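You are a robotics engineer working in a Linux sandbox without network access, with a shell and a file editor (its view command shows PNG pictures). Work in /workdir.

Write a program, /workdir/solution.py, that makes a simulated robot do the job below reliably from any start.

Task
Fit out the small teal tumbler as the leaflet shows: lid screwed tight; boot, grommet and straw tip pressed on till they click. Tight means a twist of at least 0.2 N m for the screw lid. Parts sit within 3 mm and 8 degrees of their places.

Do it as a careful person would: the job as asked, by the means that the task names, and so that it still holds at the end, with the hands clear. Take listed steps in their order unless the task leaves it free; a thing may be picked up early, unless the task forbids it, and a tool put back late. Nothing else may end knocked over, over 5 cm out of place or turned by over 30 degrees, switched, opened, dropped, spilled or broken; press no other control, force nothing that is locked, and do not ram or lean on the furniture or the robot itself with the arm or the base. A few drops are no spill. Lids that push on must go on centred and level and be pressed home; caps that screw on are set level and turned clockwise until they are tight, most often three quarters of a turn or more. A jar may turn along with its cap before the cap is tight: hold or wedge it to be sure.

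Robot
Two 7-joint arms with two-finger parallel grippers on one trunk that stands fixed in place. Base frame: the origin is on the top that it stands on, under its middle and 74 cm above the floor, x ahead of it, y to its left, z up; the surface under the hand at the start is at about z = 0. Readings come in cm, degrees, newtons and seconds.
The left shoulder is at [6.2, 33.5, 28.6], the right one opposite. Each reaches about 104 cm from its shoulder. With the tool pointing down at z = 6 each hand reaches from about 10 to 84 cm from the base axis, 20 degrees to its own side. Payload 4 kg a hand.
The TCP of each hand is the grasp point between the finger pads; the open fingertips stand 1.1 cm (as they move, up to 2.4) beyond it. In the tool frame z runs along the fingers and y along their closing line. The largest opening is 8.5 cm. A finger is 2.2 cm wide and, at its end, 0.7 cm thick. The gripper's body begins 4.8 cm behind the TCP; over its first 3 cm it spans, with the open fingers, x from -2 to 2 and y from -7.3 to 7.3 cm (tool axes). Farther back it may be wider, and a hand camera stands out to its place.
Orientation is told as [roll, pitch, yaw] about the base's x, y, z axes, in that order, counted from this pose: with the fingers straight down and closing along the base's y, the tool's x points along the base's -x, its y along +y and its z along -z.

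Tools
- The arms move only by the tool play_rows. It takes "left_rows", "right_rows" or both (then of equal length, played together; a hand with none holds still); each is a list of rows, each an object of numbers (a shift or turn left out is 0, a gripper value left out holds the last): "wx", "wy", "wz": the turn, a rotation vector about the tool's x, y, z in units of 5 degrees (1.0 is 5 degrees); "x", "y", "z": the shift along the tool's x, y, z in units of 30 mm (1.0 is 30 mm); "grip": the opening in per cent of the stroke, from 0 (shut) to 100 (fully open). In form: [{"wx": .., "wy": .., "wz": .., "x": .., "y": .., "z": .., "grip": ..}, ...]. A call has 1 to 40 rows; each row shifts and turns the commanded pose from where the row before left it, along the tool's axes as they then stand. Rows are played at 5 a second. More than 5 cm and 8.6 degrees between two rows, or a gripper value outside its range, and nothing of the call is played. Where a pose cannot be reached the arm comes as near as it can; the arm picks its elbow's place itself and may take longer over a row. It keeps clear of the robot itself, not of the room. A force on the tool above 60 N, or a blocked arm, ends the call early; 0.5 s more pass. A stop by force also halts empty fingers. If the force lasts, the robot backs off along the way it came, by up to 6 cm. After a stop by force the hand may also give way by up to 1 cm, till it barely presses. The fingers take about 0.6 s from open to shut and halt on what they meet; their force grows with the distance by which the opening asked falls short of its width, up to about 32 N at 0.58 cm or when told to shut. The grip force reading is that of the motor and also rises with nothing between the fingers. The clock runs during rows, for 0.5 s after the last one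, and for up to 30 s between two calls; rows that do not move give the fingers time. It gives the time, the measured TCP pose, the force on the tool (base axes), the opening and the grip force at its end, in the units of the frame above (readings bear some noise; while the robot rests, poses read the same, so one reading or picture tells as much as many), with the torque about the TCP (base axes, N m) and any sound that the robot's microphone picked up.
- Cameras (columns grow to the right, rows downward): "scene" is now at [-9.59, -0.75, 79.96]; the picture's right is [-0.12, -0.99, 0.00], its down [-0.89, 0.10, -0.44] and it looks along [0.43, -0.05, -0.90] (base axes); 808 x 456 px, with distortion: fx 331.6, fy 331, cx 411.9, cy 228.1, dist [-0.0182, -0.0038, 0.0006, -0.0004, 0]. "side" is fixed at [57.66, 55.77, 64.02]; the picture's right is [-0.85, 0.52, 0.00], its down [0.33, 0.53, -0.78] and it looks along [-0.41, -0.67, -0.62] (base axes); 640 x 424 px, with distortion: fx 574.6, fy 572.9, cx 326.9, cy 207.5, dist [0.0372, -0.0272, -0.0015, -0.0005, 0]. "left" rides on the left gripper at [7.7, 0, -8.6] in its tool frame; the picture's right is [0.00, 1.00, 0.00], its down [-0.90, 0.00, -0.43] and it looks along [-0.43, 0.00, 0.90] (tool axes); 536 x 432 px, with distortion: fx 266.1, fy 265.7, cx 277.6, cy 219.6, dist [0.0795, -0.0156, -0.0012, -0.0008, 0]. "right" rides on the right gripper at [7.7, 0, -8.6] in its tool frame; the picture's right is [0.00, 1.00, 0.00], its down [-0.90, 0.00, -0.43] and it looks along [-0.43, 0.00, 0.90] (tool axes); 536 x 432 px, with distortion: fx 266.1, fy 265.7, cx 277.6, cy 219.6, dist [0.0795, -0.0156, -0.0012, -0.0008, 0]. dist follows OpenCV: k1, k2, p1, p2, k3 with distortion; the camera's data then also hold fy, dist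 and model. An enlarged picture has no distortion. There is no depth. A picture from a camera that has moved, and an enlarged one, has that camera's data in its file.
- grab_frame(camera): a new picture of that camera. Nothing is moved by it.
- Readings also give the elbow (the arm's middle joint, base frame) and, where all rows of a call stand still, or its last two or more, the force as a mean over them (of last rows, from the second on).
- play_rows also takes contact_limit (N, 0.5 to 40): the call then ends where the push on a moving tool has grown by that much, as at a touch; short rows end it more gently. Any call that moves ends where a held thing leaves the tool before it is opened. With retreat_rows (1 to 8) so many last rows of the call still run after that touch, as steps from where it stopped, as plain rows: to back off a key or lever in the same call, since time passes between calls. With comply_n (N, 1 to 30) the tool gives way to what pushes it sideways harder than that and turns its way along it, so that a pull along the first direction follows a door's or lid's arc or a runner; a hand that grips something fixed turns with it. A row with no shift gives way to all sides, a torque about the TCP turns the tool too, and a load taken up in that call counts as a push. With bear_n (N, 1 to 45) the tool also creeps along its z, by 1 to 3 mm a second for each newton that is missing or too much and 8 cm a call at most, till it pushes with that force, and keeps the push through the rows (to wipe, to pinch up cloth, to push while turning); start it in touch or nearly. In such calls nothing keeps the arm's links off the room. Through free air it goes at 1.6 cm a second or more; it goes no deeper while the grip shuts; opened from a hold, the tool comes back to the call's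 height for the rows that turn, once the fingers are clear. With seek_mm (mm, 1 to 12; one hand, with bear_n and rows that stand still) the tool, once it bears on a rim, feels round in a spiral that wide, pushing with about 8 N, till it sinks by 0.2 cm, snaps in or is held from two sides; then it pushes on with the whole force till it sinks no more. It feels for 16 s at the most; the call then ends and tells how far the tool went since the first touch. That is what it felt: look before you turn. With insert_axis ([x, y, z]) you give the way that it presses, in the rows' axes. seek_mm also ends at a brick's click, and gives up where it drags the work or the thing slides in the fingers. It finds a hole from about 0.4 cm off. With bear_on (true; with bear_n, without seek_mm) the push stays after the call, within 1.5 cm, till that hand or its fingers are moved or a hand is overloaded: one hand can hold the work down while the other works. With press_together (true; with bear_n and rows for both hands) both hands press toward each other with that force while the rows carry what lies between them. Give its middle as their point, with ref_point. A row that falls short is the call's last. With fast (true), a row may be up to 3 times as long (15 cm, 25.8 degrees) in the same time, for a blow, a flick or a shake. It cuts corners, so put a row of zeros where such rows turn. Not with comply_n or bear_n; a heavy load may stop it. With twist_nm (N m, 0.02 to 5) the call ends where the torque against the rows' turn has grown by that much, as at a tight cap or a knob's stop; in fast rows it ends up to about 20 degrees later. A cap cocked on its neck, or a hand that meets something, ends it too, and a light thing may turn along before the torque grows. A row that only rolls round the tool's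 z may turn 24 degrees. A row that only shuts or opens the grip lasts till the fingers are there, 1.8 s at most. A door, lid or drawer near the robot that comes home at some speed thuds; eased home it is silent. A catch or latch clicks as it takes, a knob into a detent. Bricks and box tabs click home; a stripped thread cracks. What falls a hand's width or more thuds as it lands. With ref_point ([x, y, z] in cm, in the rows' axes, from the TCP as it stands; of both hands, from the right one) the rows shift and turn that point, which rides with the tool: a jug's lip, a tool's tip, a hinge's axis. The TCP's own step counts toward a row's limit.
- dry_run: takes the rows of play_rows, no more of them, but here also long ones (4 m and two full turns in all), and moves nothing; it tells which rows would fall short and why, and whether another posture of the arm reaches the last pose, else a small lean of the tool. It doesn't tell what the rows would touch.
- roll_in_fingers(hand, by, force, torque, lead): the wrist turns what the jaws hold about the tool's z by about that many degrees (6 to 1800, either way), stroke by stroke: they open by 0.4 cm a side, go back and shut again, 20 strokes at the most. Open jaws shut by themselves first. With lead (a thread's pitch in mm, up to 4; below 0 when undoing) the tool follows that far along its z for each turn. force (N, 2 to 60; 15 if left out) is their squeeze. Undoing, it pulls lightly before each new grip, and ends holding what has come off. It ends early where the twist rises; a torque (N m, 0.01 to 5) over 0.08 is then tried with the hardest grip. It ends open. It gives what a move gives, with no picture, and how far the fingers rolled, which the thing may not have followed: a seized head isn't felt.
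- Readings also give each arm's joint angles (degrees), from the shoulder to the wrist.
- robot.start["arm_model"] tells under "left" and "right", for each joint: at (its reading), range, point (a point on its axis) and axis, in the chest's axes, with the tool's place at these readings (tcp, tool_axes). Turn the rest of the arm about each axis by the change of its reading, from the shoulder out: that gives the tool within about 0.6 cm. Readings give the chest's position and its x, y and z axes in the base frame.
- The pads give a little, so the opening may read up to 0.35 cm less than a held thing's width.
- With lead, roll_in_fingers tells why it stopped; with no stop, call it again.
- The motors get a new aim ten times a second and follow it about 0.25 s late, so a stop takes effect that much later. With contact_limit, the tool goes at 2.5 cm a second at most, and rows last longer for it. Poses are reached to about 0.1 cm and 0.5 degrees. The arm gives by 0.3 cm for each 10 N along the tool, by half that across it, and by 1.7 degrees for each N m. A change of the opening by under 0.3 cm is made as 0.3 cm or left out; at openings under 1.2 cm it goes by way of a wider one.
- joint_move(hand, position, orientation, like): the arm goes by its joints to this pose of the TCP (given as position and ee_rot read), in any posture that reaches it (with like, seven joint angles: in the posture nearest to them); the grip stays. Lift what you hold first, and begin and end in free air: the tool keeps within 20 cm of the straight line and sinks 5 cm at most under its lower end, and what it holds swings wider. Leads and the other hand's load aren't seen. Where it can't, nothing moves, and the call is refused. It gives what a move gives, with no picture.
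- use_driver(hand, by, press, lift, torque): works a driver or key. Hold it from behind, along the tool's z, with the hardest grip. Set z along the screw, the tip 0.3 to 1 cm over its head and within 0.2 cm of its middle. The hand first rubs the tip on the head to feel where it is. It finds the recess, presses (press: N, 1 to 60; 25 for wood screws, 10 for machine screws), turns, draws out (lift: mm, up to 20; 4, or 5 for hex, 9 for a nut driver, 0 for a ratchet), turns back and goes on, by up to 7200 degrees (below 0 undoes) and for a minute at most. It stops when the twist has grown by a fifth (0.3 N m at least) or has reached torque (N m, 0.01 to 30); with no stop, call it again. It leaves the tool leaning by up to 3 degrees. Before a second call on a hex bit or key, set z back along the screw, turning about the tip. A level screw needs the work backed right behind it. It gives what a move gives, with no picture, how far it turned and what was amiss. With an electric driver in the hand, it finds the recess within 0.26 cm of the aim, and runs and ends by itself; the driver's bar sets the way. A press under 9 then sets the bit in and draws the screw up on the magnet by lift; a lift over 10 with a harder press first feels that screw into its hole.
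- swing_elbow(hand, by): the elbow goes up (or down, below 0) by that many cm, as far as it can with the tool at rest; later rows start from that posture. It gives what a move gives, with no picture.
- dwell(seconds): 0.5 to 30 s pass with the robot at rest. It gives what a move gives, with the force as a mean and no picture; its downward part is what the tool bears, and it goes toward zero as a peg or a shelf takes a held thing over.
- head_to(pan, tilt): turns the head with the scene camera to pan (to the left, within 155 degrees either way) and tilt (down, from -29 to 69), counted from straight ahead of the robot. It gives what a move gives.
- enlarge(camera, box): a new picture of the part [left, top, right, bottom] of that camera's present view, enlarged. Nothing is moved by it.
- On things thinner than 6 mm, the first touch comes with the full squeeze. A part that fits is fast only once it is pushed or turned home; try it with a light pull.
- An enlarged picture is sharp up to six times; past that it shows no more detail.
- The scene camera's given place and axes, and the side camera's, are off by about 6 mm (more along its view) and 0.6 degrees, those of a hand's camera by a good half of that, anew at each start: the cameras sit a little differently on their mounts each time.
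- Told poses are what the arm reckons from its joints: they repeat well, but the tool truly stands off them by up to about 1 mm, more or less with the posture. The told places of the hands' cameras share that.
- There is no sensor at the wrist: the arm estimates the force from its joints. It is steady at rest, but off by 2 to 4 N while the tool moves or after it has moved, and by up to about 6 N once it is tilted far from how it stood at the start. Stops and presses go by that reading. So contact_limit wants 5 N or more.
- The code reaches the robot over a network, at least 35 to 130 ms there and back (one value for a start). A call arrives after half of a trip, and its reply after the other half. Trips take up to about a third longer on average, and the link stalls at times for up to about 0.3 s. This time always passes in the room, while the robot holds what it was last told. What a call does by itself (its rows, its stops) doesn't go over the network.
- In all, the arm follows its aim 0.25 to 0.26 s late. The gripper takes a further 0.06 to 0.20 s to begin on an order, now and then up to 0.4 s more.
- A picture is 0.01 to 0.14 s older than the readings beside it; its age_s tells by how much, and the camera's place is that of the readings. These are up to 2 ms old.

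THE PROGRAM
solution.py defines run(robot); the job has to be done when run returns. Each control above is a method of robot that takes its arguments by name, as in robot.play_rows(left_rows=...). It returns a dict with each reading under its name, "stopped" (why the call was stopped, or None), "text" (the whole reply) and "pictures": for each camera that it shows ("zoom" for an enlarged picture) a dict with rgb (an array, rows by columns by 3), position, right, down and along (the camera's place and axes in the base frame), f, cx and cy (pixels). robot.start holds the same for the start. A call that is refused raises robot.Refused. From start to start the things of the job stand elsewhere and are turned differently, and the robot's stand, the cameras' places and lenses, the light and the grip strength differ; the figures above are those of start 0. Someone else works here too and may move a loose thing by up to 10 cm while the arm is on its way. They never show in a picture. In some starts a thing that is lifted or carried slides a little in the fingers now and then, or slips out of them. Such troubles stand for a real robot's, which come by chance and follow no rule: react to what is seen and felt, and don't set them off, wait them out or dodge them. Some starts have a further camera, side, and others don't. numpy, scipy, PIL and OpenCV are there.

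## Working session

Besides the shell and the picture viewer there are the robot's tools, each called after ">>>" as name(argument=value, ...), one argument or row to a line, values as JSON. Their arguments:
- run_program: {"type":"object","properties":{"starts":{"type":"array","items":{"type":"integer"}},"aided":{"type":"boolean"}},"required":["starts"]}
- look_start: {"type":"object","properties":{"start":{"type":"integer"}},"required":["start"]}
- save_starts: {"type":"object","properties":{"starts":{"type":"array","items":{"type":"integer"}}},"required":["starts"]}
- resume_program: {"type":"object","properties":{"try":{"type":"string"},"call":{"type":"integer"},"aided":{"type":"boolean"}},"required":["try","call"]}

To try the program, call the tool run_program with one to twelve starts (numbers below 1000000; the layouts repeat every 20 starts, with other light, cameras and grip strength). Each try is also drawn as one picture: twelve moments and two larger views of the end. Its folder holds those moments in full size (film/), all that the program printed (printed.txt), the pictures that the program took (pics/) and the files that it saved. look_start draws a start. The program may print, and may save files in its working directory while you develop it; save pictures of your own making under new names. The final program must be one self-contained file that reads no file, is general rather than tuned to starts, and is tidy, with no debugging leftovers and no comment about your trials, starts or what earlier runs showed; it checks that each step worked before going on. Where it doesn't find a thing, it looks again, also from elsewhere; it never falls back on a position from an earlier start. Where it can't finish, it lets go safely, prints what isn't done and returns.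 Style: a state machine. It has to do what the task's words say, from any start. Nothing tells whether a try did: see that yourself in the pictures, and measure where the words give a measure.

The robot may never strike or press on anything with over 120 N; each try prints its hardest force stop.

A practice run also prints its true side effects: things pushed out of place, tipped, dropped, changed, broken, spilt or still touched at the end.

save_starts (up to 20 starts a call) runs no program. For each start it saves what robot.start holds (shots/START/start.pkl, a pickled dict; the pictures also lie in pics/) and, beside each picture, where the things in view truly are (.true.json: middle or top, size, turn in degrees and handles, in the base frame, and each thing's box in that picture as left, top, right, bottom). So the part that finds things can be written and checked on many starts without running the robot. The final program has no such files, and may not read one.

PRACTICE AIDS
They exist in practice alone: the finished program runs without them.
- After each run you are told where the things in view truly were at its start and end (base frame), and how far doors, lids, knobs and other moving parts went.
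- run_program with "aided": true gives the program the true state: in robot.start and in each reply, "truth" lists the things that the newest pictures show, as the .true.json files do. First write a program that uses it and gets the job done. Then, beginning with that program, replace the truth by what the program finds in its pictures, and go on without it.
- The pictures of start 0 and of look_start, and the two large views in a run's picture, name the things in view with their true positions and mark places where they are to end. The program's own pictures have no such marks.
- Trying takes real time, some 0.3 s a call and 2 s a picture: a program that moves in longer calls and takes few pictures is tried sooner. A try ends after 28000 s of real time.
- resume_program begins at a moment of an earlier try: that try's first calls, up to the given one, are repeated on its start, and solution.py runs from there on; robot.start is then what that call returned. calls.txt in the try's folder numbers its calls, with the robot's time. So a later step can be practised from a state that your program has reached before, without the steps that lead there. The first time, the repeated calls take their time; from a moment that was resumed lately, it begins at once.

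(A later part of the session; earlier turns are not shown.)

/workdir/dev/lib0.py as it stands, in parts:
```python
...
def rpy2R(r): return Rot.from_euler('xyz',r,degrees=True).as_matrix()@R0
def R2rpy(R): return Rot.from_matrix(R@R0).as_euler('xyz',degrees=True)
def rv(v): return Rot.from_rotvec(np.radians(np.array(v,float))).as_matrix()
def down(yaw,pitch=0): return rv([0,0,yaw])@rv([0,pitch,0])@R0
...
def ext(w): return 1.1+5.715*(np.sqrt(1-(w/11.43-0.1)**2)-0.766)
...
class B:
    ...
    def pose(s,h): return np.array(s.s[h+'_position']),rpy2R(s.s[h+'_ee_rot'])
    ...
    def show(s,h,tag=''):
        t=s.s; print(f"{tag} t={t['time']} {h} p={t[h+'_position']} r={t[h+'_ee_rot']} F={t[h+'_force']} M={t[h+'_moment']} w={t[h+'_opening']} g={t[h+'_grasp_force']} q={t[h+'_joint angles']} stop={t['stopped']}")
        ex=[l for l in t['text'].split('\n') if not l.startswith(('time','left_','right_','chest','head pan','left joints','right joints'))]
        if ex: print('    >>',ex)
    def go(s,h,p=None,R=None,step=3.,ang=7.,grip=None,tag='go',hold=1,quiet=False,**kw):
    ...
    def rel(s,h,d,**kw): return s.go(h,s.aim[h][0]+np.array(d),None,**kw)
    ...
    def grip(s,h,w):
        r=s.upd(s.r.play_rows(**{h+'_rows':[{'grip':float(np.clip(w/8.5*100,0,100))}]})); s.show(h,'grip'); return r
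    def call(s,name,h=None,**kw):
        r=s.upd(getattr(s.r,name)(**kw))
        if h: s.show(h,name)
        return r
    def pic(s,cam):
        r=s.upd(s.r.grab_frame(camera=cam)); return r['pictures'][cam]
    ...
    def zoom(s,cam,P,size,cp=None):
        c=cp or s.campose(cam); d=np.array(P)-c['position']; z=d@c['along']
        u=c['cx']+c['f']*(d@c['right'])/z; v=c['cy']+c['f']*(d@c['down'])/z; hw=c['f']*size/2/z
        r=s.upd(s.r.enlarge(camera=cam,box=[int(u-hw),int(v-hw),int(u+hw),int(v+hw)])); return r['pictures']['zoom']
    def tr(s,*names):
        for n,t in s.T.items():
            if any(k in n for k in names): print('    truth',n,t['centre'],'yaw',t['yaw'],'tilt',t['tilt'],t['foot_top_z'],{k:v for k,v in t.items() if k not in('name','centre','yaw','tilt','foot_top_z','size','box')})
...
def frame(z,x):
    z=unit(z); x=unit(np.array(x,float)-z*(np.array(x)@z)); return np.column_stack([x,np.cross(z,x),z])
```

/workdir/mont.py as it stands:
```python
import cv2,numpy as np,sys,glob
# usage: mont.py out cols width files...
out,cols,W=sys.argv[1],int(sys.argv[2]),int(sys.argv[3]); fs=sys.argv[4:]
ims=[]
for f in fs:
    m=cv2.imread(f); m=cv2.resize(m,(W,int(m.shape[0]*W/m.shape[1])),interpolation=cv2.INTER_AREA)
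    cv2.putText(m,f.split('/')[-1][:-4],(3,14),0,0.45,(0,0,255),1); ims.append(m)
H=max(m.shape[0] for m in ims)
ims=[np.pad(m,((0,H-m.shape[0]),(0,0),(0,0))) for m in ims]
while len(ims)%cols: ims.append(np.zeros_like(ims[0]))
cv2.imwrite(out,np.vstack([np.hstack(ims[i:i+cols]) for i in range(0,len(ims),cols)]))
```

View /workdir/w/a.png

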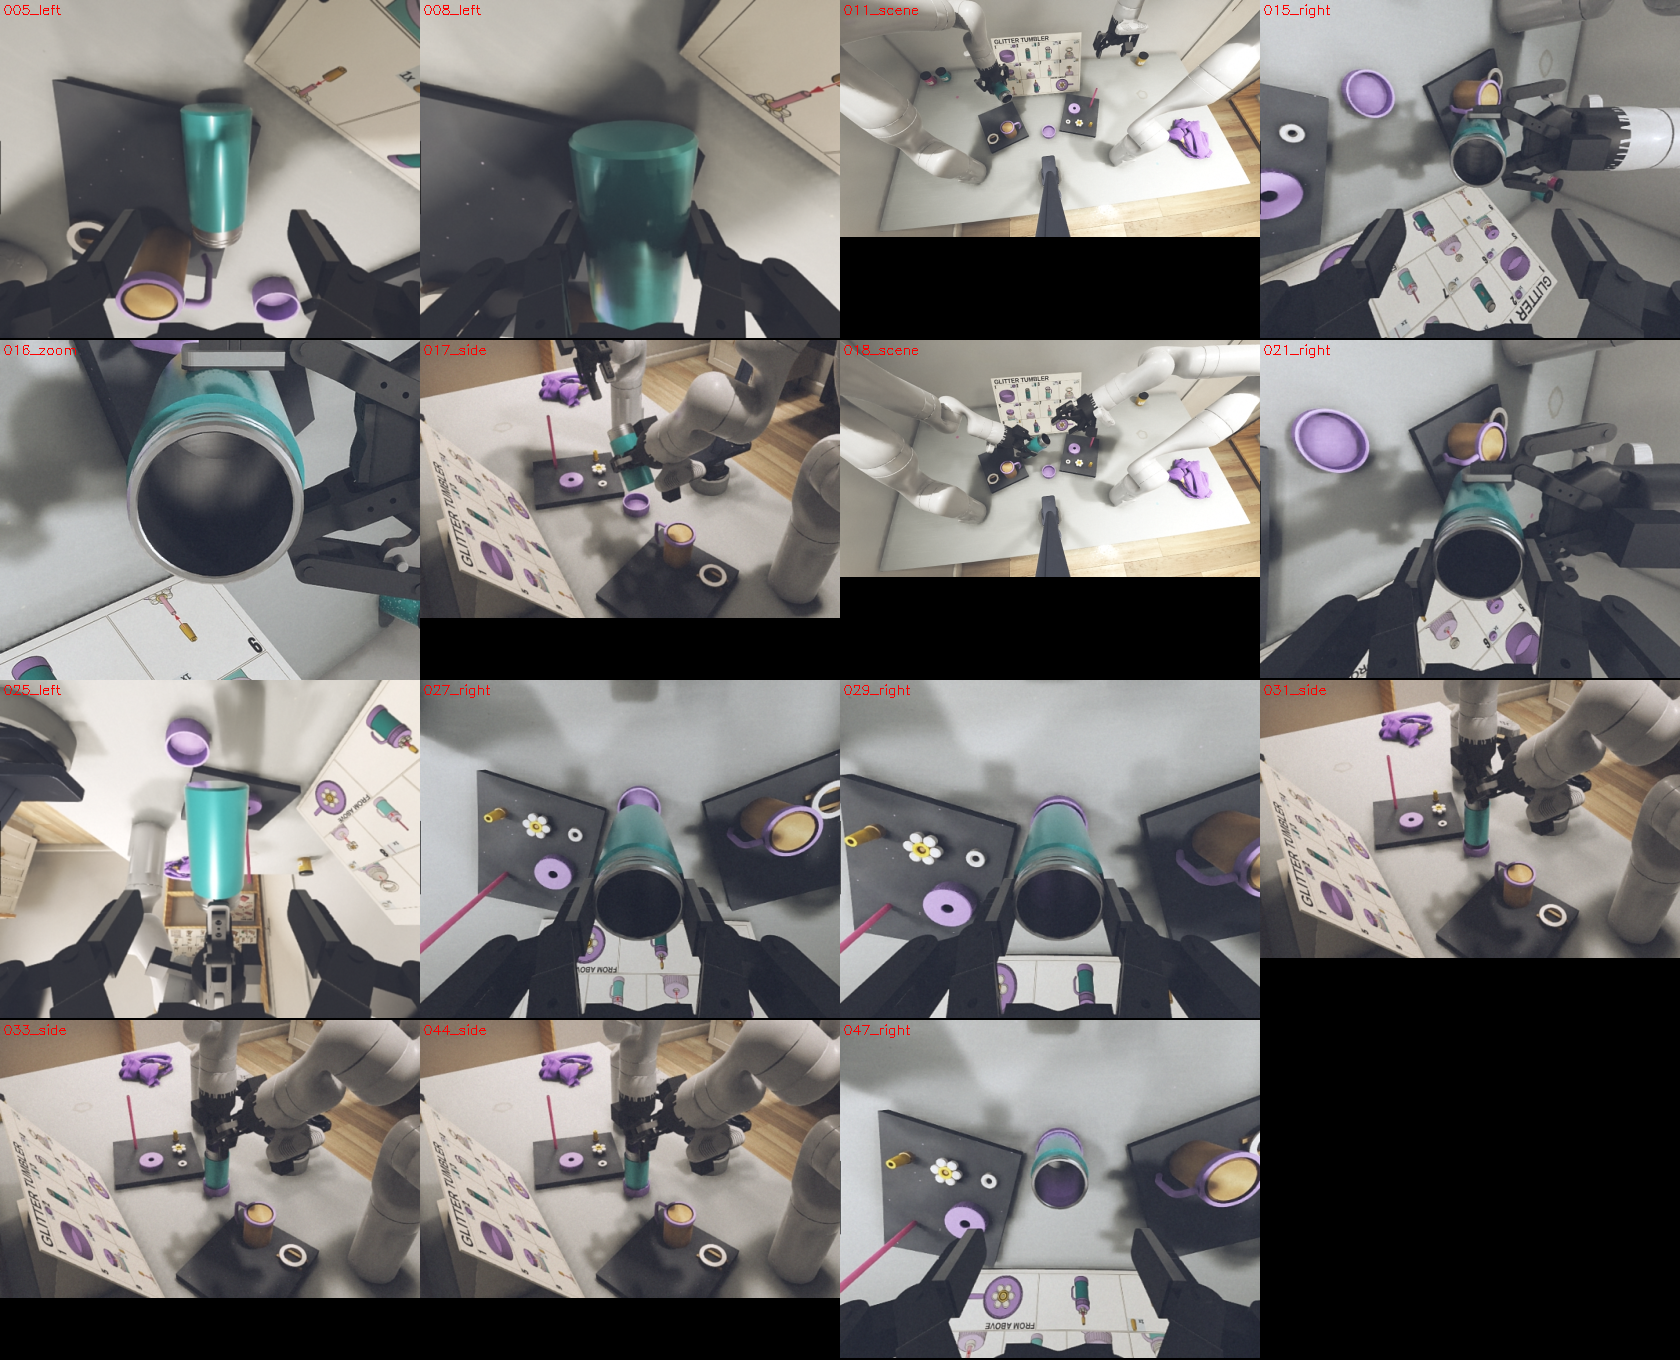

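```bash
cd /workdir; cat >> dev/lib0.py <<'EOF'
def press(b,h,Fmax,n=10,step=0.15,d=(0,0,-1)):
    for i in range(n):
        r=b.rel(h,np.array(d)*step,step=step+.01,hold=2)
        if b.s[h+'_force'][2]>Fmax or 'heard' in r['text']: break
EOF
cat > dev/e4.py <<'EOF'
L,Rr='left','right'
SIDE=frame([0,-1,0],[0,0,1])
def views(b,name,dz,size):
    # part centre is dz beyond the right TCP
    b.go(Rr,[30,0,28+dz],down(0),quiet=True); P=np.array([30,0,28.])
    b.zoom(Rr,P,size); b.tr(name)
    b.go(L,[31,14,28-7.7],SIDE,quiet=True); b.zoom(L,P,size)
    b.go(L,[31,12,28-7.7-8],SIDE,quiet=True); b.zoom(L,P,size)
    b.go(L,[34,14,28-7.7+8],SIDE,quiet=True); b.zoom(L,P,size)
def park(b): b.go(L,[38,45,32],down(-90),quiet=True)
def run(robot):
    b=B(robot); T=np.array([21.5,-1.4])
    b.go(Rr,[30,0,28],down(0),quiet=True)
    b.go(L,[31,20,24],SIDE); b.pic(L); b.go(Rr,[30,0,28],down(90)); b.pic(L); b.grip(Rr,2); b.pic(L);  b.go(Rr,[30,0,28],down(0),grip=8.5); 
    b.go(L,[21.5,20,16],frame([0,-1,-0.3],[0,0,1])); b.zoom(L,[21.5,-1.4,7],16)
    b.rel(L,[6,0,8],quiet=True); park(b)
    # handle: ring centre
    hc=np.array([23.3,15.6])-1.45*np.array([np.cos(np.radians(-69)),np.sin(np.radians(-69))]); print(hc)
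    b.go(Rr,[*hc,20],down(111)); b.zoom(Rr,[*hc,7],13)
    b.go(Rr,[*hc,8.6+ext(6.2)-0.3],down(111),grip=7.6); b.grip(Rr,0); b.rel(Rr,[0,0,14],step=2)
    views(b,'handle',3.5,13); park(b)
    b.go(Rr,[*T,19],down(180-1)); b.zoom(Rr,[*T,14],11); b.tr('handle','tumbler')
    b.rel(Rr,[0,0,-8],step=0.3,contact_limit=6); b.zoom(Rr,[*T,11],11); b.tr('handle','small')
    b.rel(Rr,[0,0,0.1]); b.grip(Rr,7.6); b.rel(Rr,[0,0,8]); b.zoom(Rr,[*T,11],11); b.tr('handle','small')
    b.go(Rr,[*T,24],down(90),quiet=True); 
    sc=[20.3,25.0]
    b.go(Rr,[*sc,24],down(90),quiet=True); b.go(Rr,[*sc,12]); b.zoom(Rr,[*sc,3],8)
    b.go(Rr,[*sc,3.4-0.5+ext(5.1)],grip=6.6); b.grip(Rr,4.9); b.zoom(Rr,[*sc,3],8);b.grip(Rr,0); b.zoom(Rr,[*sc,3],8); b.rel(Rr,[0,0,20],step=2)
    views(b,'seal',2.0,8); park(b)
    b.go(Rr,[*T,17],down(0)); b.zoom(Rr,[*T,14],9); b.tr('seal','small')
    b.rel(Rr,[0,0,-3],step=0.3,contact_limit=6); b.zoom(Rr,[*T,13],9); b.tr('seal','small')
    b.grip(Rr,6.6); b.rel(Rr,[0,0,6]); b.zoom(Rr,[*T,13],9); b.tr('seal','small','handle')
    lc=[32.1,-15.8]
    b.go(Rr,[*lc,24],down(-18),quiet=True); b.go(Rr,[*lc,3.7-1.3+ext(5.8)],grip=7.4); b.grip(Rr,0); b.rel(Rr,[0,0,20],step=2)
    views(b,'screw',1.6,9); park(b)
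    b.go(Rr,[*T,18],down(90)); b.zoom(Rr,[*T,14],9); b.tr('screw','small')
    b.rel(Rr,[0,0,-4],step=0.3,contact_limit=6); b.zoom(Rr,[*T,13],9); b.tr('screw','small','seal','handle')
EOF
cat dev/lib0.py dev/e4.py > solution.py
```

```text
(no output)
```

>>> resume_program(
  try="005_start0",
  call=40,
  aided=true,
)

```text
start 0: the program crashed; ended at 80 s after 19 calls; force stops 0; side effects: kt handle is still touched; picture: runs/006_start0/film.png
truly, at the start (base frame, cm): silicone boot middle [21.5, -1.5, 1.3], turned -82.0 degrees; ring handle middle [23.3, 15.6, 5.9], turned -69.0 degrees; seal ring middle [20.3, 25.0, 2.9], turned -69.0 degrees; drinking straw middle [32.9, -24.4, 9.1], turned -108.0 degrees; daisy topper middle [23.8, -16.8, 3.2], turned -108.0 degrees; small teal tumbler middle [35.5, 17.6, 4.6], turned -57.0 degrees; screw lid middle [32.1, -15.8, 2.8], turned -73.0 degrees; straw grommet middle [25.4, -11.6, 2.0], turned -108.0 degrees; straw tip middle [22.1, -22.1, 3.9], turned -108.0 degrees; tumbler leaflet middle [54.3, -0.3, 13.3], turned -91.0 degrees; cup parts board middle [27.6, 21.1, 4.6], turned -69.0 degrees; lid parts board middle [29.5, -18.6, 1.7], turned -108.0 degrees
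truly, at the end (base frame, cm): silicone boot middle [21.5, -1.4, 1.3], turned -82.0 degrees; ring handle middle [23.6, 14.5, 19.0], turned -75.0 degrees; seal ring middle [20.3, 25.0, 2.9], turned -69.0 degrees; drinking straw middle [32.9, -24.4, 9.1], turned -108.0 degrees; daisy topper middle [23.8, -16.8, 3.2], turned -108.0 degrees; small teal tumbler middle [21.5, -1.4, 6.8], turned 90.0 degrees; screw lid middle [32.1, -15.8, 2.8], turned -73.0 degrees; straw grommet middle [25.4, -11.6, 2.0], turned -108.0 degrees; straw tip middle [22.1, -22.1, 3.9], turned -108.0 degrees; cup parts board middle [27.6, 21.1, 4.6], turned -69.0 degrees; tumbler leaflet middle [54.3, -0.3, 13.3], turned -91.0 degrees; mica tub middle [62.5, 55.0, 3.5], turned -104.0 degrees; mica tub middle [60.5, 63.0, 3.5], turned -106.0 degrees; lid parts board middle [29.5, -18.6, 1.7], turned -108.0 degrees
, 27.5, -63.5, 92.1, 25.1, 76.3, 101.0] stop=None
go t=65.2 left p=[26.98, 12.99, 26.46] r=[36.7, -34.9, -127.3] F=[1.3, -0.3, 0.9] M=[0.27, 0.27, -0.15] w=8.53 g=0.0 q=[-99.3, -25.9, -59.7, 145.0, -60.4, 91.4, 6.8] stop=None
    >> ['left hand out of reach, approached as far as the arm can: row 1 (row 1: joint 4 at its end (1 is at the shoulder); short by 0.6 cm and 6.0 degrees)']
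[22.78036647 16.95369162]
go t=73.8 right p=[22.68, 17.05, 19.97] r=[0.2, 0.0, 111.4] F=[0.1, -1.6, -0.4] M=[0.21, 0.03, 0.15] w=8.53 g=0.1 q=[37.6, 64.5, -89.9, 76.8, 64.8, 95.6, 175.7] stop=None
go t=75.5 right p=[22.68, 16.98, 10.16] r=[0.2, 0.0, 111.3] F=[-0.4, -0.4, 0.1] M=[0.16, -0.02, 0.08] w=7.59 g=0.0 q=[36.7, 72.0, -85.0, 84.5, 71.4, 87.0, 171.5] stop=None
grip t=77.2 right p=[22.68, 16.98, 10.2] r=[0.1, 0.0, 111.3] F=[-0.2, -0.1, 0.2] M=[0.17, -0.01, 0.08] w=6.16 g=32.2 q=[36.7, 72.0, -85.0, 84.5, 71.4, 87.0, 171.4] stop=None
go t=79.4 right p=[22.73, 17.0, 22.87] r=[0.2, 0.0, 111.3] F=[0.0, -1.0, -0.3] M=[0.2, -0.01, 0.04] w=6.16 g=31.4 q=[38.3, 64.7, -95.0, 73.9, 66.4, 101.1, 175.6] stop=None
    >> ['right hand out of reach, approached as far as the arm can: row 8 (row 8: the arm would meet the other arm; short by 1.3 cm and 0.0 degrees)']
go t=80.3 right p=[23.16, 16.08, 23.28] r=[0.2, 0.0, 105.3] F=[-0.8, -1.6, -2.2] M=[0.3, 0.01, -0.01] w=6.16 g=31.7 q=[36.8, 63.5, -94.5, 75.1, 64.9, 100.5, 170.0] stop=None
    >> ['right hand out of reach, approached as far as the arm can: row 2 (row 2: the arm would meet the other arm; short by 1.3 cm and 7.0 degrees)']
Traceback (most recent call last):
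  File "solution.py", line 99, in run
    views(b,'handle',3.5,13); park(b)
    ~~~~~^^^^^^^^^^^^^^^^^^^
  File "solution.py", line 84, in views
    b.zoom(Rr,P,size); b.tr(name)
    ~~~~~~^^^^^^^^^^^
  File "solution.py", line 67, in zoom
    r=s.upd(s.r.enlarge(camera=cam,box=[int(u-hw),int(v-hw),int(u+hw),int(v+hw)])); return r['pictures']['zoom']
            ~~~~~~~~~~~^^^^^^^^^^^^^^^^^^^^^^^^^^^^^^^^^^^^^^^^^^^^^^^^^^^^^^^^^^
Refused: 4016 is not a number from 0 to 536
```

```bash
cd /workdir; cut -c1-250 runs/006_start0/printed.txt | head -8;  d=runs/006_start0/pics; ls $d | grep png; python3 mont.py w/a.png 3 536 $(ls $d/*.png | tail -n 6)
```

```text
go t=55.4 left p=[26.98, 12.87, 26.46] r=[36.0, -35.7, -126.4] F=[2.8, 1.6, 1.3] M=[0.04, 0.2, -0.37] w=8.53 g=0.0 q=[-99.4, -25.9, -60.2, 144.8, -60.5, 91.4, 5.5] stop=None
    >> ['left hand out of reach, approached as far as the arm can: row 5 (row 5: joint 4 at its end (1 is at the shoulder); short by 0.2 cm and 4.0 degrees)']
go t=59.5 right p=[30.02, 0.09, 27.95] r=[0.2, 0.1, 90.1] F=[0.2, -0.7, -0.7] M=[0.16, 0.0, 0.08] w=8.48 g=0.0 q=[6.3, 41.1, -86.0, 91.9, 40.9, 86.0, 175.6] stop=None
grip t=60.9 right p=[29.97, 0.1, 27.97] r=[0.2, 0.0, 90.1] F=[0.2, -1.0, -1.1] M=[0.22, -0.02, 0.05] w=2.03 g=0.1 q=[6.3, 41.0, -86.0, 92.0, 40.8, 85.9, 175.6] stop=None
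go t=64.4 right p=[29.98, 0.09, 28.0] r=[-0.1, 0.1, -0.2] F=[1.1, -0.8, -1.3] M=[0.21, 0.28, -0.07] w=8.53 g=0.0 q=[11.8, 27.5, -63.5, 92.1, 25.1, 76.3, 101.0] stop=None
go t=65.2 left p=[26.98, 12.99, 26.46] r=[36.7, -34.9, -127.3] F=[1.3, -0.3, 0.9] M=[0.27, 0.27, -0.15] w=8.53 g=0.0 q=[-99.3, -25.9, -59.7, 145.0, -60.4, 91.4, 6.8] stop=None
    >> ['left hand out of reach, approached as far as the arm can: row 1 (row 1: joint 4 at its end (1 is at the shoulder); short by 0.6 cm and 6.0 degrees)']
[22.78036647 16.95369162]
048_right.png
053_left.png
055_left.png
058_left.png
061_zoom.png
067_zoom.png
```

View /workdir/w/a.png

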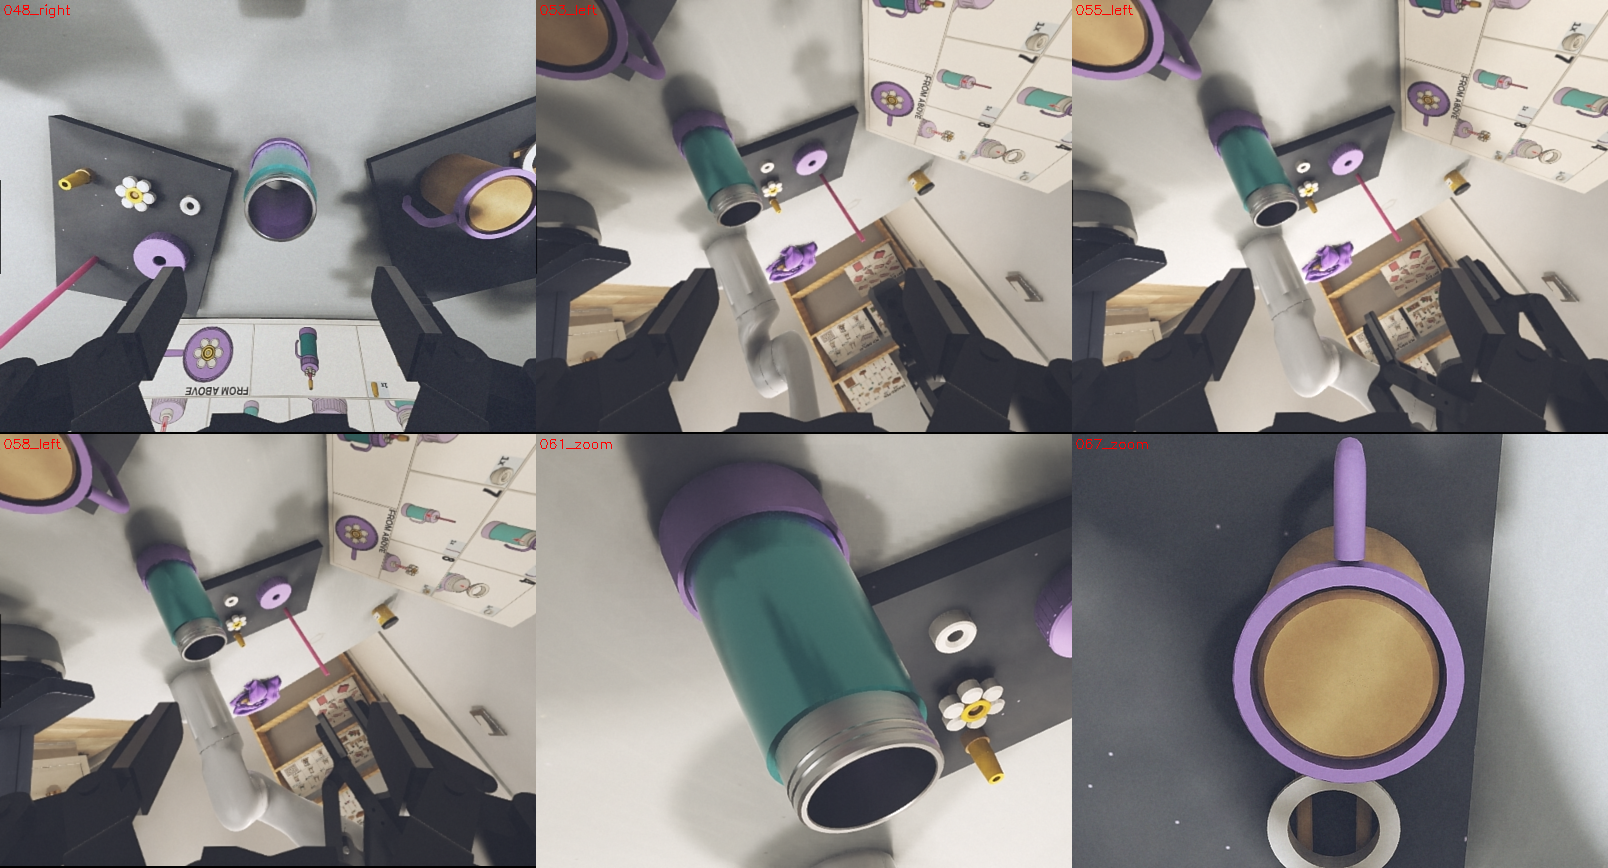

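```bash
cd /workdir; cat > dev/kin.py <<'EOF'
SIGN = {'left': 1.0, 'right': -1.0}
UPPER, FORE, HAND = 42.08, 31.45, 30.95
LIMIT = np.array([175., 126, 175, 145, 175, 117, 175])
SWINGS = np.radians(np.arange(-45., 76, 7.5))
def shoulder(hand): return np.array([6., 33 * SIGN[hand], 28.58])
def _ry(a):
    c, s, o, z = np.cos(a), np.sin(a), np.ones_like(a), np.zeros_like(a)
    return np.stack([c, z, s, z, o, z, -s, z, c], -1).reshape(a.shape + (3, 3))
def _rz(a):
    c, s, o, z = np.cos(a), np.sin(a), np.ones_like(a), np.zeros_like(a)
    return np.stack([c, -s, z, s, c, z, z, z, o], -1).reshape(a.shape + (3, 3))
def fk(hand,q):
    q=np.radians(q); s=SIGN[hand]
    A=_rz(-s*q[...,0])@_ry(q[...,1])
    B=A@_rz(s*q[...,2])@_ry(q[...,3])
    C=B@_rz(s*q[...,4])@_ry(q[...,5])@_rz(s*q[...,6]+np.pi)
    E=shoulder(hand)+UPPER*A[...,2]; W=E+FORE*B[...,2]
    return E,W,W+HAND*C[...,2],C
EOF
python3 - <<'EOF'
import pickle,numpy as np,sys
sys.path.insert(0,'dev')
exec(open('dev/lib0.py').read()); exec(open('dev/kin.py').read())
np.set_printoptions(precision=2,suppress=True,linewidth=200)
for i in range(0,6):
    s=pickle.load(open(f'shots/{i}/start.pkl','rb'))
    for h in ('left','right'):
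        E,W,p,R=fk(h,np.array(s[h+'_joint angles']))
        print(i,h,E-s[h+'_elbow'],p-s[h+'_position'],R2rpy(R))
# zero pose of the given model
for i in (0,3):
  s=pickle.load(open(f'shots/{i}/start.pkl','rb'))
  for h in ('left','right'):
    m=s['arm_model'][h]; P=np.array(m['point']+[m['tcp']]); A=np.array(m['axis'])
    for j in range(7):
        Rj=rv(-A[j]/np.linalg.norm(A[j])*m['at'][j]); P[j+1:]=(P[j+1:]-P[j])@Rj.T+P[j]; A[j+1:]=A[j+1:]@Rj.T
    print(h,P.round(2).tolist())
# told camera in tool frame within a run
import json,re
for f,p,r in (('009',[32.19,-15.77,9.85],[0,0,0]),('016',[25.41,-11.59,9.05],[.2,-.1,-.1]),('031',[22.11,-22.15,10.89],[.1,-.2,-60]),('038',[21.57,-1.47,8.33],[.2,-.1,-.2])):
    c=json.load(open(f'runs/003_start0/pics/{f}_right.json')); R=rpy2R(r); print(R.T@(np.array(c['position'])-p), (R.T@c['along']).round(4).tolist())
EOF
```

```text
0 left [-0.1  -0.56 -0.06] [ 0.44 -0.1  -0.19] [-0.12  0.03  0.33]
0 right [-0.6  -0.94 -0.33] [-0.11 -1.28 -0.62] [ 0.1  -0.06 -0.07]
1 left [ 0.37 -0.64 -0.06] [ 0.79 -0.13 -0.19] [ 0.04 -0.01  0.  ]
1 right [ 0.22  0.69 -0.16] [ 0.64  0.1  -0.34] [-0.02  0.04  0.03]
2 left [-0.55 -0.26  0.01] [-0.01  0.14  0.06] [-0.02  0.02 -0.02]
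2 right [-0.5   0.64  0.06] [-0.82  0.1   0.17] [ 0.01 -0.12  0.  ]
3 left [ 0.02 -0.61 -0.14] [ 0.38 -0.12 -0.35] [ 0.05  0.02 -0.03]
3 right [-0.79 -0.88 -0.39] [-0.43 -1.26 -0.79] [ 0.08  0.02 -0.02]
4 left [-0.35 -0.47 -0.01] [ 0.26  0.02 -0.03] [ 0.01 -0.04  0.05]
4 right [-0.44  0.7   0.2 ] [-0.88  0.15  0.37] [-0.07  0.03 -0.01]
5 left [-0.1  -0.59 -0.01] [ 0.42 -0.12 -0.07] [-0.05 -0.15  0.13]
5 right [-1.08  0.45  0.33] [-1.43 -0.08  0.71] [-0.01  0.04 -0.05]
left [[6.0, 33.0, -12.83], [6.0, 33.53, -0.0], [5.99, 34.18, 21.04], [5.99, 33.54, 42.08], [5.99, 32.9, 62.92], [5.99, 32.88, 73.52], [6.0, 32.87, 90.26], [6.0, 32.88, 104.47]]
right [[6.0, -33.0, -12.83], [6.0, -33.54, 0.0], [6.0, -34.18, 21.04], [6.0, -33.54, 42.08], [6.0, -32.9, 62.92], [6.0, -32.89, 73.51], [6.0, -32.86, 90.26], [6.0, -32.86, 104.46]]
left [[6.0, 33.0, -12.83], [6.0, 33.53, 0.0], [6.0, 34.17, 21.04], [5.99, 33.54, 42.08], [6.0, 32.9, 62.93], [6.0, 32.89, 73.52], [6.0, 32.87, 90.26], [6.0, 32.86, 104.47]]
right [[6.0, -33.0, -12.83], [6.0, -33.54, -0.0], [6.0, -34.18, 21.05], [6.0, -33.54, 42.08], [6.0, -32.9, 62.93], [6.0, -32.88, 73.52], [5.99, -32.87, 90.27], [5.99, -32.87, 104.47]]
[ 7.7   0.09 -8.64] [-0.4291, -0.0006, 0.9033]
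[ 7.7   0.09 -8.66] [-0.4287, -0.0003, 0.9035]
[ 7.75  0.02 -8.68] [-0.4315, -0.0018, 0.9022]
[ 7.71  0.08 -8.67] [-0.4283, -0.0017, 0.9035]
```

```bash
cd /workdir; python3 - <<'EOF'
s=open('dev/kin.py').read()
s=s[:s.index('def fk')]+'''def fk(hand,q):
    q=np.radians(q); s=SIGN[hand]
    A=_rz(-s*q[...,0])@_ry(q[...,1])
    B=A@_rz(s*q[...,2])@_ry(q[...,3])
    C=B@_rz(s*q[...,4])@_ry(q[...,5])@_rz(s*q[...,6]+np.pi)
    E=shoulder(hand)+A@[0,1.18*s,UPPER]; W=E+B@[0,-1.28*s,FORE]
    return E,W,W+HAND*C[...,2],C
def un(v): return v/np.maximum(np.linalg.norm(v,axis=-1,keepdims=True),1e-9)
def ik(hand,p,R,swing):
    s=SIGN[hand]; goal=p-HAND*R[...,2]-shoulder(hand); swing=np.asarray(swing,float)
    d=goal+0*swing[...,None]
    for _ in range(3):
        L=np.linalg.norm(d,axis=-1); n=un(d)
        Lc=np.clip(L,15,UPPER+FORE-.01)
        al=np.arccos((UPPER**2+Lc**2-FORE**2)/(2*UPPER*Lc))[...,None]
        up=un([0,0,1.]-n*n[...,2:]); out=s*np.cross(up,n)
        u=np.cos(al)*n+np.sin(al)*(np.cos(swing)[...,None]*up+np.sin(swing)[...,None]*out)
        f=un(n*Lc[...,None]-UPPER*u)
        a1=np.arctan2(u[...,1],u[...,0]); a2=np.arccos(u[...,2]); A=_rz(a1)@_ry(a2)
        fa=np.einsum('...ji,...j->...i',A,f)
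        a3=np.arctan2(fa[...,1],fa[...,0]); a4=np.arccos(np.clip(fa[...,2],-1,1)); B=A@_rz(a3)@_ry(a4)
        d=goal-A@[0,1.18*s,0]-B@[0,-1.28*s,0]
    M=np.swapaxes(B,-1,-2)@R
    a5=np.arctan2(M[...,1,2],M[...,0,2]); a6=np.arccos(np.clip(M[...,2,2],-1,1)); a7=np.arctan2(-M[...,2,1],M[...,2,0])
    return np.degrees(np.stack([-s*a1,a2,s*a3,a4,s*a5,a6,s*a7],-1))
def strain(q):
    m=LIMIT-np.abs(q)
    c=(np.maximum(0,[25,15,25,10,25,15,30]-m)/[25,15,25,10,25,15,30])**2
    return c.sum(-1)+(np.maximum(0,25-q[...,1])/25)**2+(np.maximum(0,20-q[...,5])/20)**2+(np.maximum(0,30-q[...,3])/15)**2+np.where((m<2).any(-1),100,0)
def posture(hand,p,R):
    q=ik(hand,np.array(p,float),R,SWINGS); c=strain(q)+((np.degrees(SWINGS)-25)/60)**2
    i=np.argmin(c); return q[i],c[i]
def travel(b,h,p,R,seg=40):
    q1,c=posture(h,p,R); q0=np.array(b.s[h+'_joint angles']); n=int(max(1,np.ceil(np.abs(q1-q0).max()/seg)))
    if c>50: print('   UNREACHABLE',h,p,q1.round())
    t0=b.s['time']; dev=0
    for k in range(1,n+1):
        q=q0+(q1-q0)*k/n; _,_,pp,RR=fk(h,q)
        if k==n: pp,RR=np.array(p,float),R
        b.call('joint_move',hand=h,position=[float(x) for x in pp],orientation=[float(x) for x in R2rpy(RR)],like=[float(x) for x in q])
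        dev=max(dev,np.abs(np.array(b.s[h+'_joint angles'])-q).max())
        if b.s['stopped']: b.show(h,'STOP')
    b.aim[h]=(np.array(p,float),R)
    print(f'travel {h} n={n} dt={b.s["time"]-t0:.1f} dev={dev:.1f} cost={c:.2f} q={q1.round()} err={np.round(b.pose(h)[0]-p,2)}')
'''
open('dev/kin.py','w').write(s)
EOF
python3 - <<'EOF'
import pickle,numpy as np,sys
exec(open('dev/lib0.py').read()); exec(open('dev/kin.py').read())
np.set_printoptions(precision=2,suppress=True,linewidth=200)
for i in range(0,3):
    s=pickle.load(open(f'shots/{i}/start.pkl','rb'))
    for h in ('left','right'):
        E,W,p,R=fk(h,np.array(s[h+'_joint angles']))
        q,c=posture(h,p,R); print(i,h,p-s[h+'_position'],q,c,fk(h,q)[2]-p,R2rpy(fk(h,q)[3]))
SIDE=frame([0,-1,0],[0,0,1])
for p in ([31,14,20],[31,12,12],[34,14,28],[38,14,20]): print(posture('left',p,SIDE))
for y in (0,45,90,135,180,-90,-45): print(y,posture('left',[38,45,32],down(y)),posture('right',[30,0,28],down(y)))
EOF
```

```text
0 left [0.08 0.03 0.02] [ 12.56  32.25 -38.86  79.55  20.16  75.14 127.48] 0.001736111111111111 [-0.  0. -0.] [-0.12  0.03  0.33]
0 right [0.09 0.   0.02] [-58.61  24.8  -96.61  98.51  24.68  84.93 138.99] 0.04346531440298525 [-0. -0. -0.] [ 0.1  -0.06 -0.07]
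1 left [ 0.03 -0.    0.04] [-18.66  25.4  -65.03  86.86  23.13  82.48 132.72] 0.0069444444444444345 [-0.  0. -0.] [ 0.04 -0.01  0.  ]
1 right [ 0.01 -0.07 -0.05] [ -1.35  27.61 -45.31  91.25  20.54  69.84 132.16] 0.001736111111111111 [-0. -0. -0.] [-0.02  0.04  0.03]
2 left [-0.01 -0.03 -0.01] [ 28.66  32.66 -38.33  78.02  20.13  76.13 112.69] 0.001736111111111111 [-0.  0. -0.] [-0.02  0.02 -0.02]
2 right [0.02 0.01 0.02] [-79.09  42.99 -97.92  97.03  42.51  90.09 158.52] 0.543319035385419 [-0.  0. -0.] [ 0.01 -0.12  0.  ]
(array([-65.75,  82.1 , -55.81, 135.15, -36.86,  33.88, 151.51]), np.float64(0.3876588921453857))
(array([ -27.69,   74.19,   -6.62,  131.52,  -68.6 ,   73.82, -158.93]), np.float64(0.3006278980204736))
(array([-60.26,  60.42, -54.3 , 132.54, -54.59,  51.46, 154.79]), np.float64(0.2175210445924547))
(array([-56.78,  75.83, -52.06, 123.79, -44.69,  45.13, 153.02]), np.float64(0.28157435451109264))
0 (array([-80.03,  35.86, -98.86,  97.41,  35.38,  89.14, 158.53]), np.float64(0.41347618165500055)) (array([ 11.68,  27.15, -63.25,  92.34,  24.83,  76.02, 101.47]), np.float64(0.0069444444444444345))
45 (array([-81.62,  21.43, -82.44,  97.39,  21.56,  80.36, 130.94]), np.float64(0.02731412404371759)) (array([ 11.68,  27.15, -63.25,  92.34,  24.83,  76.02, 146.47]), np.float64(0.00935253792830451))
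90 (array([-81.62,  21.43, -82.44,  97.39,  21.56,  80.36,  85.94]), np.float64(0.02731412404371759)) (array([  25.33,   19.48,  -38.94,   92.74,   12.71,   72.29, -156.55]), np.float64(0.2248162883655475))
135 (array([-81.62,  21.43, -82.44,  97.39,  21.56,  80.36,  40.94]), np.float64(0.02731412404371759)) (array([  11.68,   27.15,  -63.25,   92.34,   24.83,   76.02, -123.53]), np.float64(0.0069444444444444345))
180 (array([-81.62,  21.43, -82.44,  97.39,  21.56,  80.36,  -4.06]), np.float64(0.02731412404371759)) (array([ 11.68,  27.15, -63.25,  92.34,  24.83,  76.02, -78.53]), np.float64(0.0069444444444444345))
-90 (array([-81.62,  21.43, -82.44,  97.39,  21.56,  80.36, -94.06]), np.float64(0.02731412404371759)) (array([ 11.68,  27.15, -63.25,  92.34,  24.83,  76.02,  11.47]), np.float64(0.0069444444444444345))
-45 (array([ -81.62,   21.43,  -82.44,   97.39,   21.56,   80.36, -139.06]), np.float64(0.02731412404371759)) (array([ 11.68,  27.15, -63.25,  92.34,  24.83,  76.02,  56.47]), np.float64(0.0069444444444444345))
```

```bash
cd /workdir; cat > w/topview.py <<'EOF'
import pickle,numpy as np,cv2,sys
def project(c,P):
    d=P-c['position']; x=d@c['right']/(d@c['along']); y=d@c['down']/(d@c['along'])
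    if 'dist' in c:
        k1,k2,p1,p2,k3=c['dist']; r2=x*x+y*y; g=1+k1*r2+k2*r2*r2
        x,y=x*g+2*p1*x*y+p2*(r2+2*x*x),y*g+p1*(r2+2*y*y)+2*p2*x*y
    return c['cx']+c['f']*x,c['cy']+c.get('fy',c['f'])*y
ims=[]
for i in [0,1,3,6,7,10,12,14,15]:
    c=pickle.load(open(f'shots/{i}/start.pkl','rb'))['pictures']['scene']
    S=2.4; X,Y=np.meshgrid(np.arange(95,-25,-1/S),np.arange(110,-110,-1/S),indexing='ij')
    u,v=project(c,np.stack([X,Y,0*X],-1)); m=cv2.remap(c['rgb'],u.astype('f'),v.astype('f'),1)[...,::-1].copy()
    for x in range(-20,91,20): cv2.line(m,(0,int((95-x)*S)),(999,int((95-x)*S)),(0,0,255),1); cv2.putText(m,str(x),(0,int((95-x)*S)),0,.35,(0,255,255))
    for y in range(-100,101,20): cv2.line(m,(int((110-y)*S),0),(int((110-y)*S),8),(0,0,255),1); cv2.putText(m,str(y),(int((110-y)*S)-8,18),0,.35,(0,255,255))
    for y in (-60,60,80): cv2.line(m,(int((110-y)*S),0),(int((110-y)*S),999),(255,0,0),1)
    cv2.putText(m,str(i),(250,270),0,.7,(0,0,255),2); ims.append(m)
cv2.imwrite('w/a.png',np.vstack([np.hstack(ims[k:k+3]) for k in (0,3,6)]))
EOF
python3 w/topview.py
```

```text
(no output)
```

View /workdir/w/a.png

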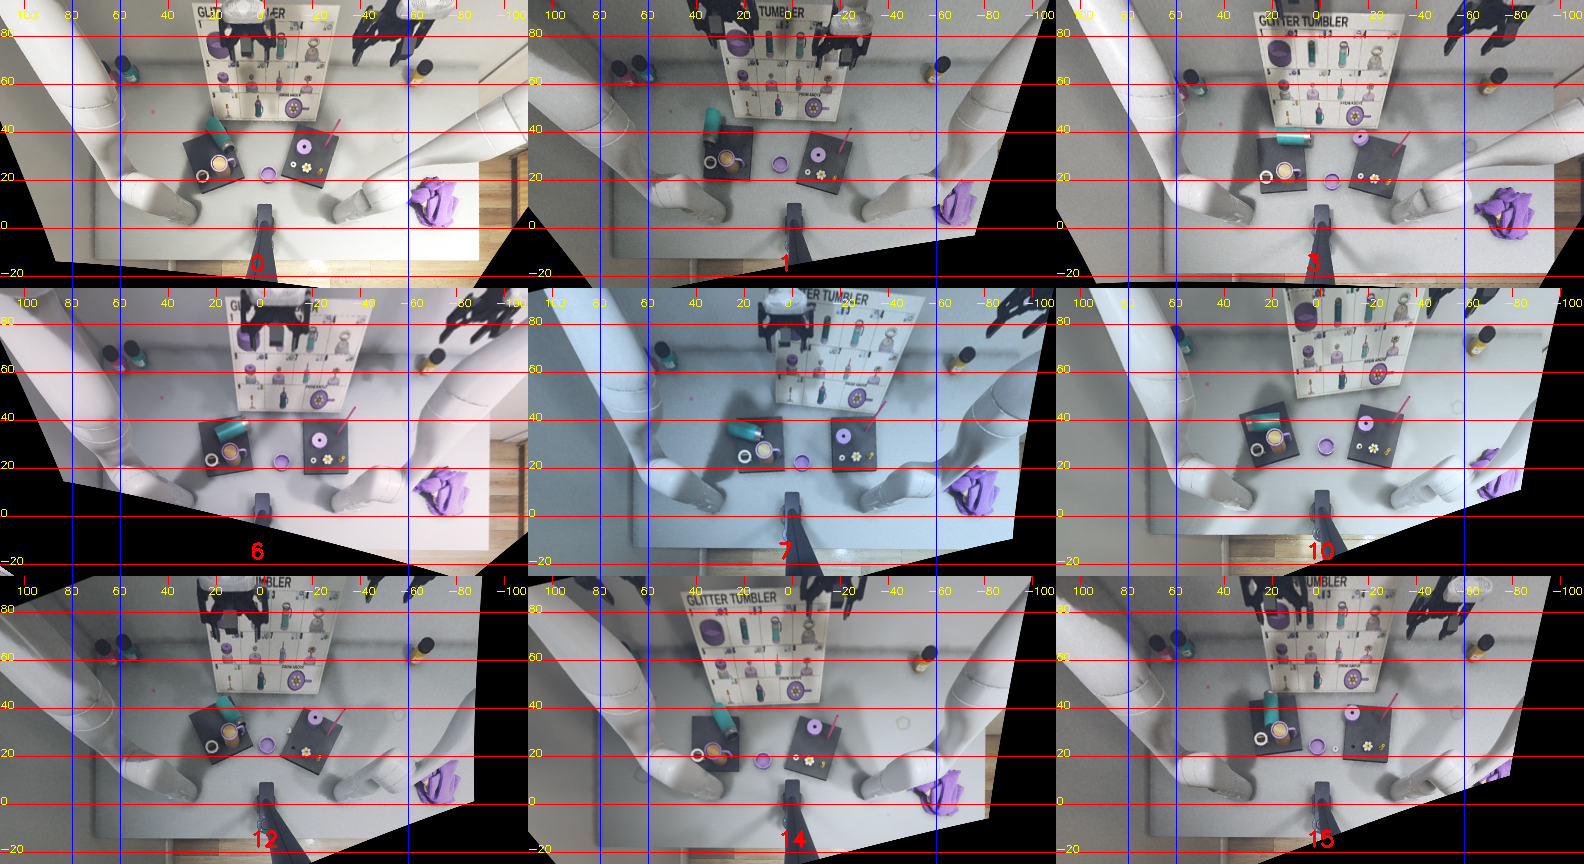

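```bash
cd /workdir; python3 - <<'EOF'
s=open('dev/kin.py').read()
s=s.replace("c=strain(q)+((np.degrees(SWINGS)-25)/60)**2","c=strain(q)+((np.degrees(SWINGS)-25)/60)**2+np.maximum(0,np.abs(fk(hand,q)[0][:,1])-54)")
open('dev/kin.py','w').write(s)
EOF
cat > dev/e4.py <<'EOF'
L,Rr='left','right'
SIDE=frame([0,-1,0],[0,0,1])
def views(b,name,dz,size,yaw=0):
    # part centre is dz beyond the right TCP
    travel(b,Rr,[38,-4,30+dz],down(yaw)); P=np.array([38,-4,30.])
    b.zoom(Rr,P,size); b.tr(name)
    travel(b,L,[39,12,30-7.7+8],SIDE); b.zoom(L,P,size)
    b.go(L,[39,10,30-7.7],SIDE,quiet=True); b.zoom(L,P,size)
    b.go(L,[39,8,30-7.7-8],SIDE,quiet=True); b.zoom(L,P,size)
    b.go(L,[39,14,28],SIDE,quiet=True)
def park(b): travel(b,L,[40,42,34],down(180))
def run(robot):
    b=B(robot); T=np.array([21.5,-1.4])
    travel(b,Rr,[38,-10,28],down(0))
    travel(b,L,[39,16,30],SIDE); b.zoom(L,[38,-10,38],30); b.go(Rr,[38,-10,28],down(-90)); b.zoom(L,[38,-10,38],30); b.zoom(L,[38,-10,31],16); b.grip(Rr,2); b.zoom(L,[38,-10,31],16);  b.go(Rr,[38,-10,28],down(0),grip=8.5); 
    park(b)
    hc=np.array([22.78,16.95])
    travel(b,Rr,[*hc,24],down(-69)); b.zoom(Rr,[*hc,7],13)
    b.go(Rr,[*hc,8.6+ext(6.2)-0.3],grip=7.6); b.grip(Rr,0); b.rel(Rr,[0,0,16],step=2)
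    views(b,'handle',3.5,13,0); park(b)
    travel(b,Rr,[*T,26],down(0));b.go(Rr,[*T,19]); b.zoom(Rr,[*T,14],11); b.tr('handle','small')
    b.rel(Rr,[0,0,-8],step=0.3,contact_limit=6); b.zoom(Rr,[*T,11],11); b.tr('handle','small')
    b.rel(Rr,[0,0,0.1]); b.grip(Rr,7.6); b.rel(Rr,[0,0,8]); b.zoom(Rr,[*T,11],11); b.tr('handle','small')
    b.go(Rr,[*T,26],quiet=True); 
    sc=[20.3,25.0]
    travel(b,Rr,[*sc,24],down(-69)); b.go(Rr,[*sc,12]); b.zoom(Rr,[*sc,3],8)
    b.go(Rr,[*sc,3.4-0.5+ext(5.1)],grip=6.6); b.grip(Rr,4.9); b.zoom(Rr,[*sc,3],8);b.grip(Rr,0); b.zoom(Rr,[*sc,3],8); b.rel(Rr,[0,0,20],step=2)
    views(b,'seal',2.0,8); park(b)
    travel(b,Rr,[*T,24],down(0)); b.go(Rr,[*T,17]); b.zoom(Rr,[*T,14],9); b.tr('seal','small')
    b.rel(Rr,[0,0,-3],step=0.3,contact_limit=6); b.zoom(Rr,[*T,13],9); b.tr('seal','small')
    b.grip(Rr,6.6); b.rel(Rr,[0,0,6]); b.zoom(Rr,[*T,13],9); b.tr('seal','small','handle')
    lc=[32.1,-15.8]
    b.go(Rr,[*lc,24],down(-18),quiet=True); b.go(Rr,[*lc,3.7-1.3+ext(5.8)],grip=7.4); b.grip(Rr,0); b.rel(Rr,[0,0,20],step=2)
    views(b,'screw',1.6,9); park(b)
    travel(b,Rr,[*T,24],down(30)); b.go(Rr,[*T,18]); b.zoom(Rr,[*T,14],9); b.tr('screw','small')
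    b.rel(Rr,[0,0,-4],step=0.3,contact_limit=6); b.zoom(Rr,[*T,13],9); b.tr('screw','small','seal','handle')
EOF
cat dev/lib0.py dev/kin.py dev/e4.py > solution.py
```

```text
(no output)
```

>>> resume_program(
  try="005_start0",
  call=40,
  aided=true,
)

```text
start 0: the program crashed; ended at 73 s after 11 calls; force stops 0; side effects: none; picture: runs/007_start0/film.png
truly, at the start (base frame, cm): silicone boot middle [21.5, -1.5, 1.3], turned -82.0 degrees; ring handle middle [23.3, 15.6, 5.9], turned -69.0 degrees; seal ring middle [20.3, 25.0, 2.9], turned -69.0 degrees; drinking straw middle [32.9, -24.4, 9.1], turned -108.0 degrees; daisy topper middle [23.8, -16.8, 3.2], turned -108.0 degrees; small teal tumbler middle [35.5, 17.6, 4.6], turned -57.0 degrees; screw lid middle [32.1, -15.8, 2.8], turned -73.0 degrees; straw grommet middle [25.4, -11.6, 2.0], turned -108.0 degrees; straw tip middle [22.1, -22.1, 3.9], turned -108.0 degrees; tumbler leaflet middle [54.3, -0.3, 13.3], turned -91.0 degrees; cup parts board middle [27.6, 21.1, 4.6], turned -69.0 degrees; lid parts board middle [29.5, -18.6, 1.7], turned -108.0 degrees
truly, at the end (base frame, cm): silicone boot middle [21.5, -1.4, 1.3], turned -82.0 degrees; ring handle middle [23.3, 15.6, 5.9], turned -69.0 degrees; seal ring middle [20.3, 25.0, 2.9], turned -69.0 degrees; drinking straw middle [32.9, -24.4, 9.1], turned -108.0 degrees; daisy topper middle [23.8, -16.8, 3.2], turned -108.0 degrees; small teal tumbler middle [21.5, -1.4, 6.8], turned 90.0 degrees; screw lid middle [32.1, -15.8, 2.8], turned -73.0 degrees; straw grommet middle [25.4, -11.6, 2.0], turned -108.0 degrees; straw tip middle [22.1, -22.1, 3.9], turned -108.0 degrees; tumbler leaflet middle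 [54.3, -0.3, 13.3], turned -91.0 degrees; lid parts board middle [29.5, -18.6, 1.7], turned -108.0 degrees; cup parts board middle [27.6, 21.1, 4.6], turned -69.0 degrees
travel right n=4 dt=9.1 dev=4.5 cost=0.01 q=[-10.  26. -66.  95.  25.  75. 119.] err=[ 0.02 -0.03  0.01]
solution.py:148: UserWarning: Gimbal lock detected. Setting third angle to zero since it is not possible to uniquely determine all angles.
  travel(b,L,[39,16,30],SIDE); b.zoom(L,[38,-10,38],30); b.go(Rr,[38,-10,28],down(-90)); b.zoom(L,[38,-10,38],30); b.zoom(L,[38,-10,31],16); b.grip(Rr,2); b.zoom(L,[38,-10,31],16);  b.go(Rr,[38,-10,28],down(0),grip=8.5);
travel left n=6 dt=15.5 dev=7.2 cost=0.28 q=[-39.  44. -22. 123. -64.  83. 160.] err=[0.03 0.   0.  ]
Traceback (most recent call last):
  File "solution.py", line 148, in run
    travel(b,L,[39,16,30],SIDE); b.zoom(L,[38,-10,38],30); b.go(Rr,[38,-10,28],down(-90)); b.zoom(L,[38,-10,38],30); b.zoom(L,[38,-10,31],16); b.grip(Rr,2); b.zoom(L,[38,-10,31],16);  b.go(Rr,[38,-10,28],down(0),grip=8.5);
                                 ~~~~~~^^^^^^^^^^^^^^^^^^
  File "solution.py", line 67, in zoom
    r=s.upd(s.r.enlarge(camera=cam,box=[int(u-hw),int(v-hw),int(u+hw),int(v+hw)])); return r['pictures']['zoom']
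            ~~~~~~~~~~~^^^^^^^^^^^^^^^^^^^^^^^^^^^^^^^^^^^^^^^^^^^^^^^^^^^^^^^^^^
Refused: -38 is not a number from 0 to 432
```

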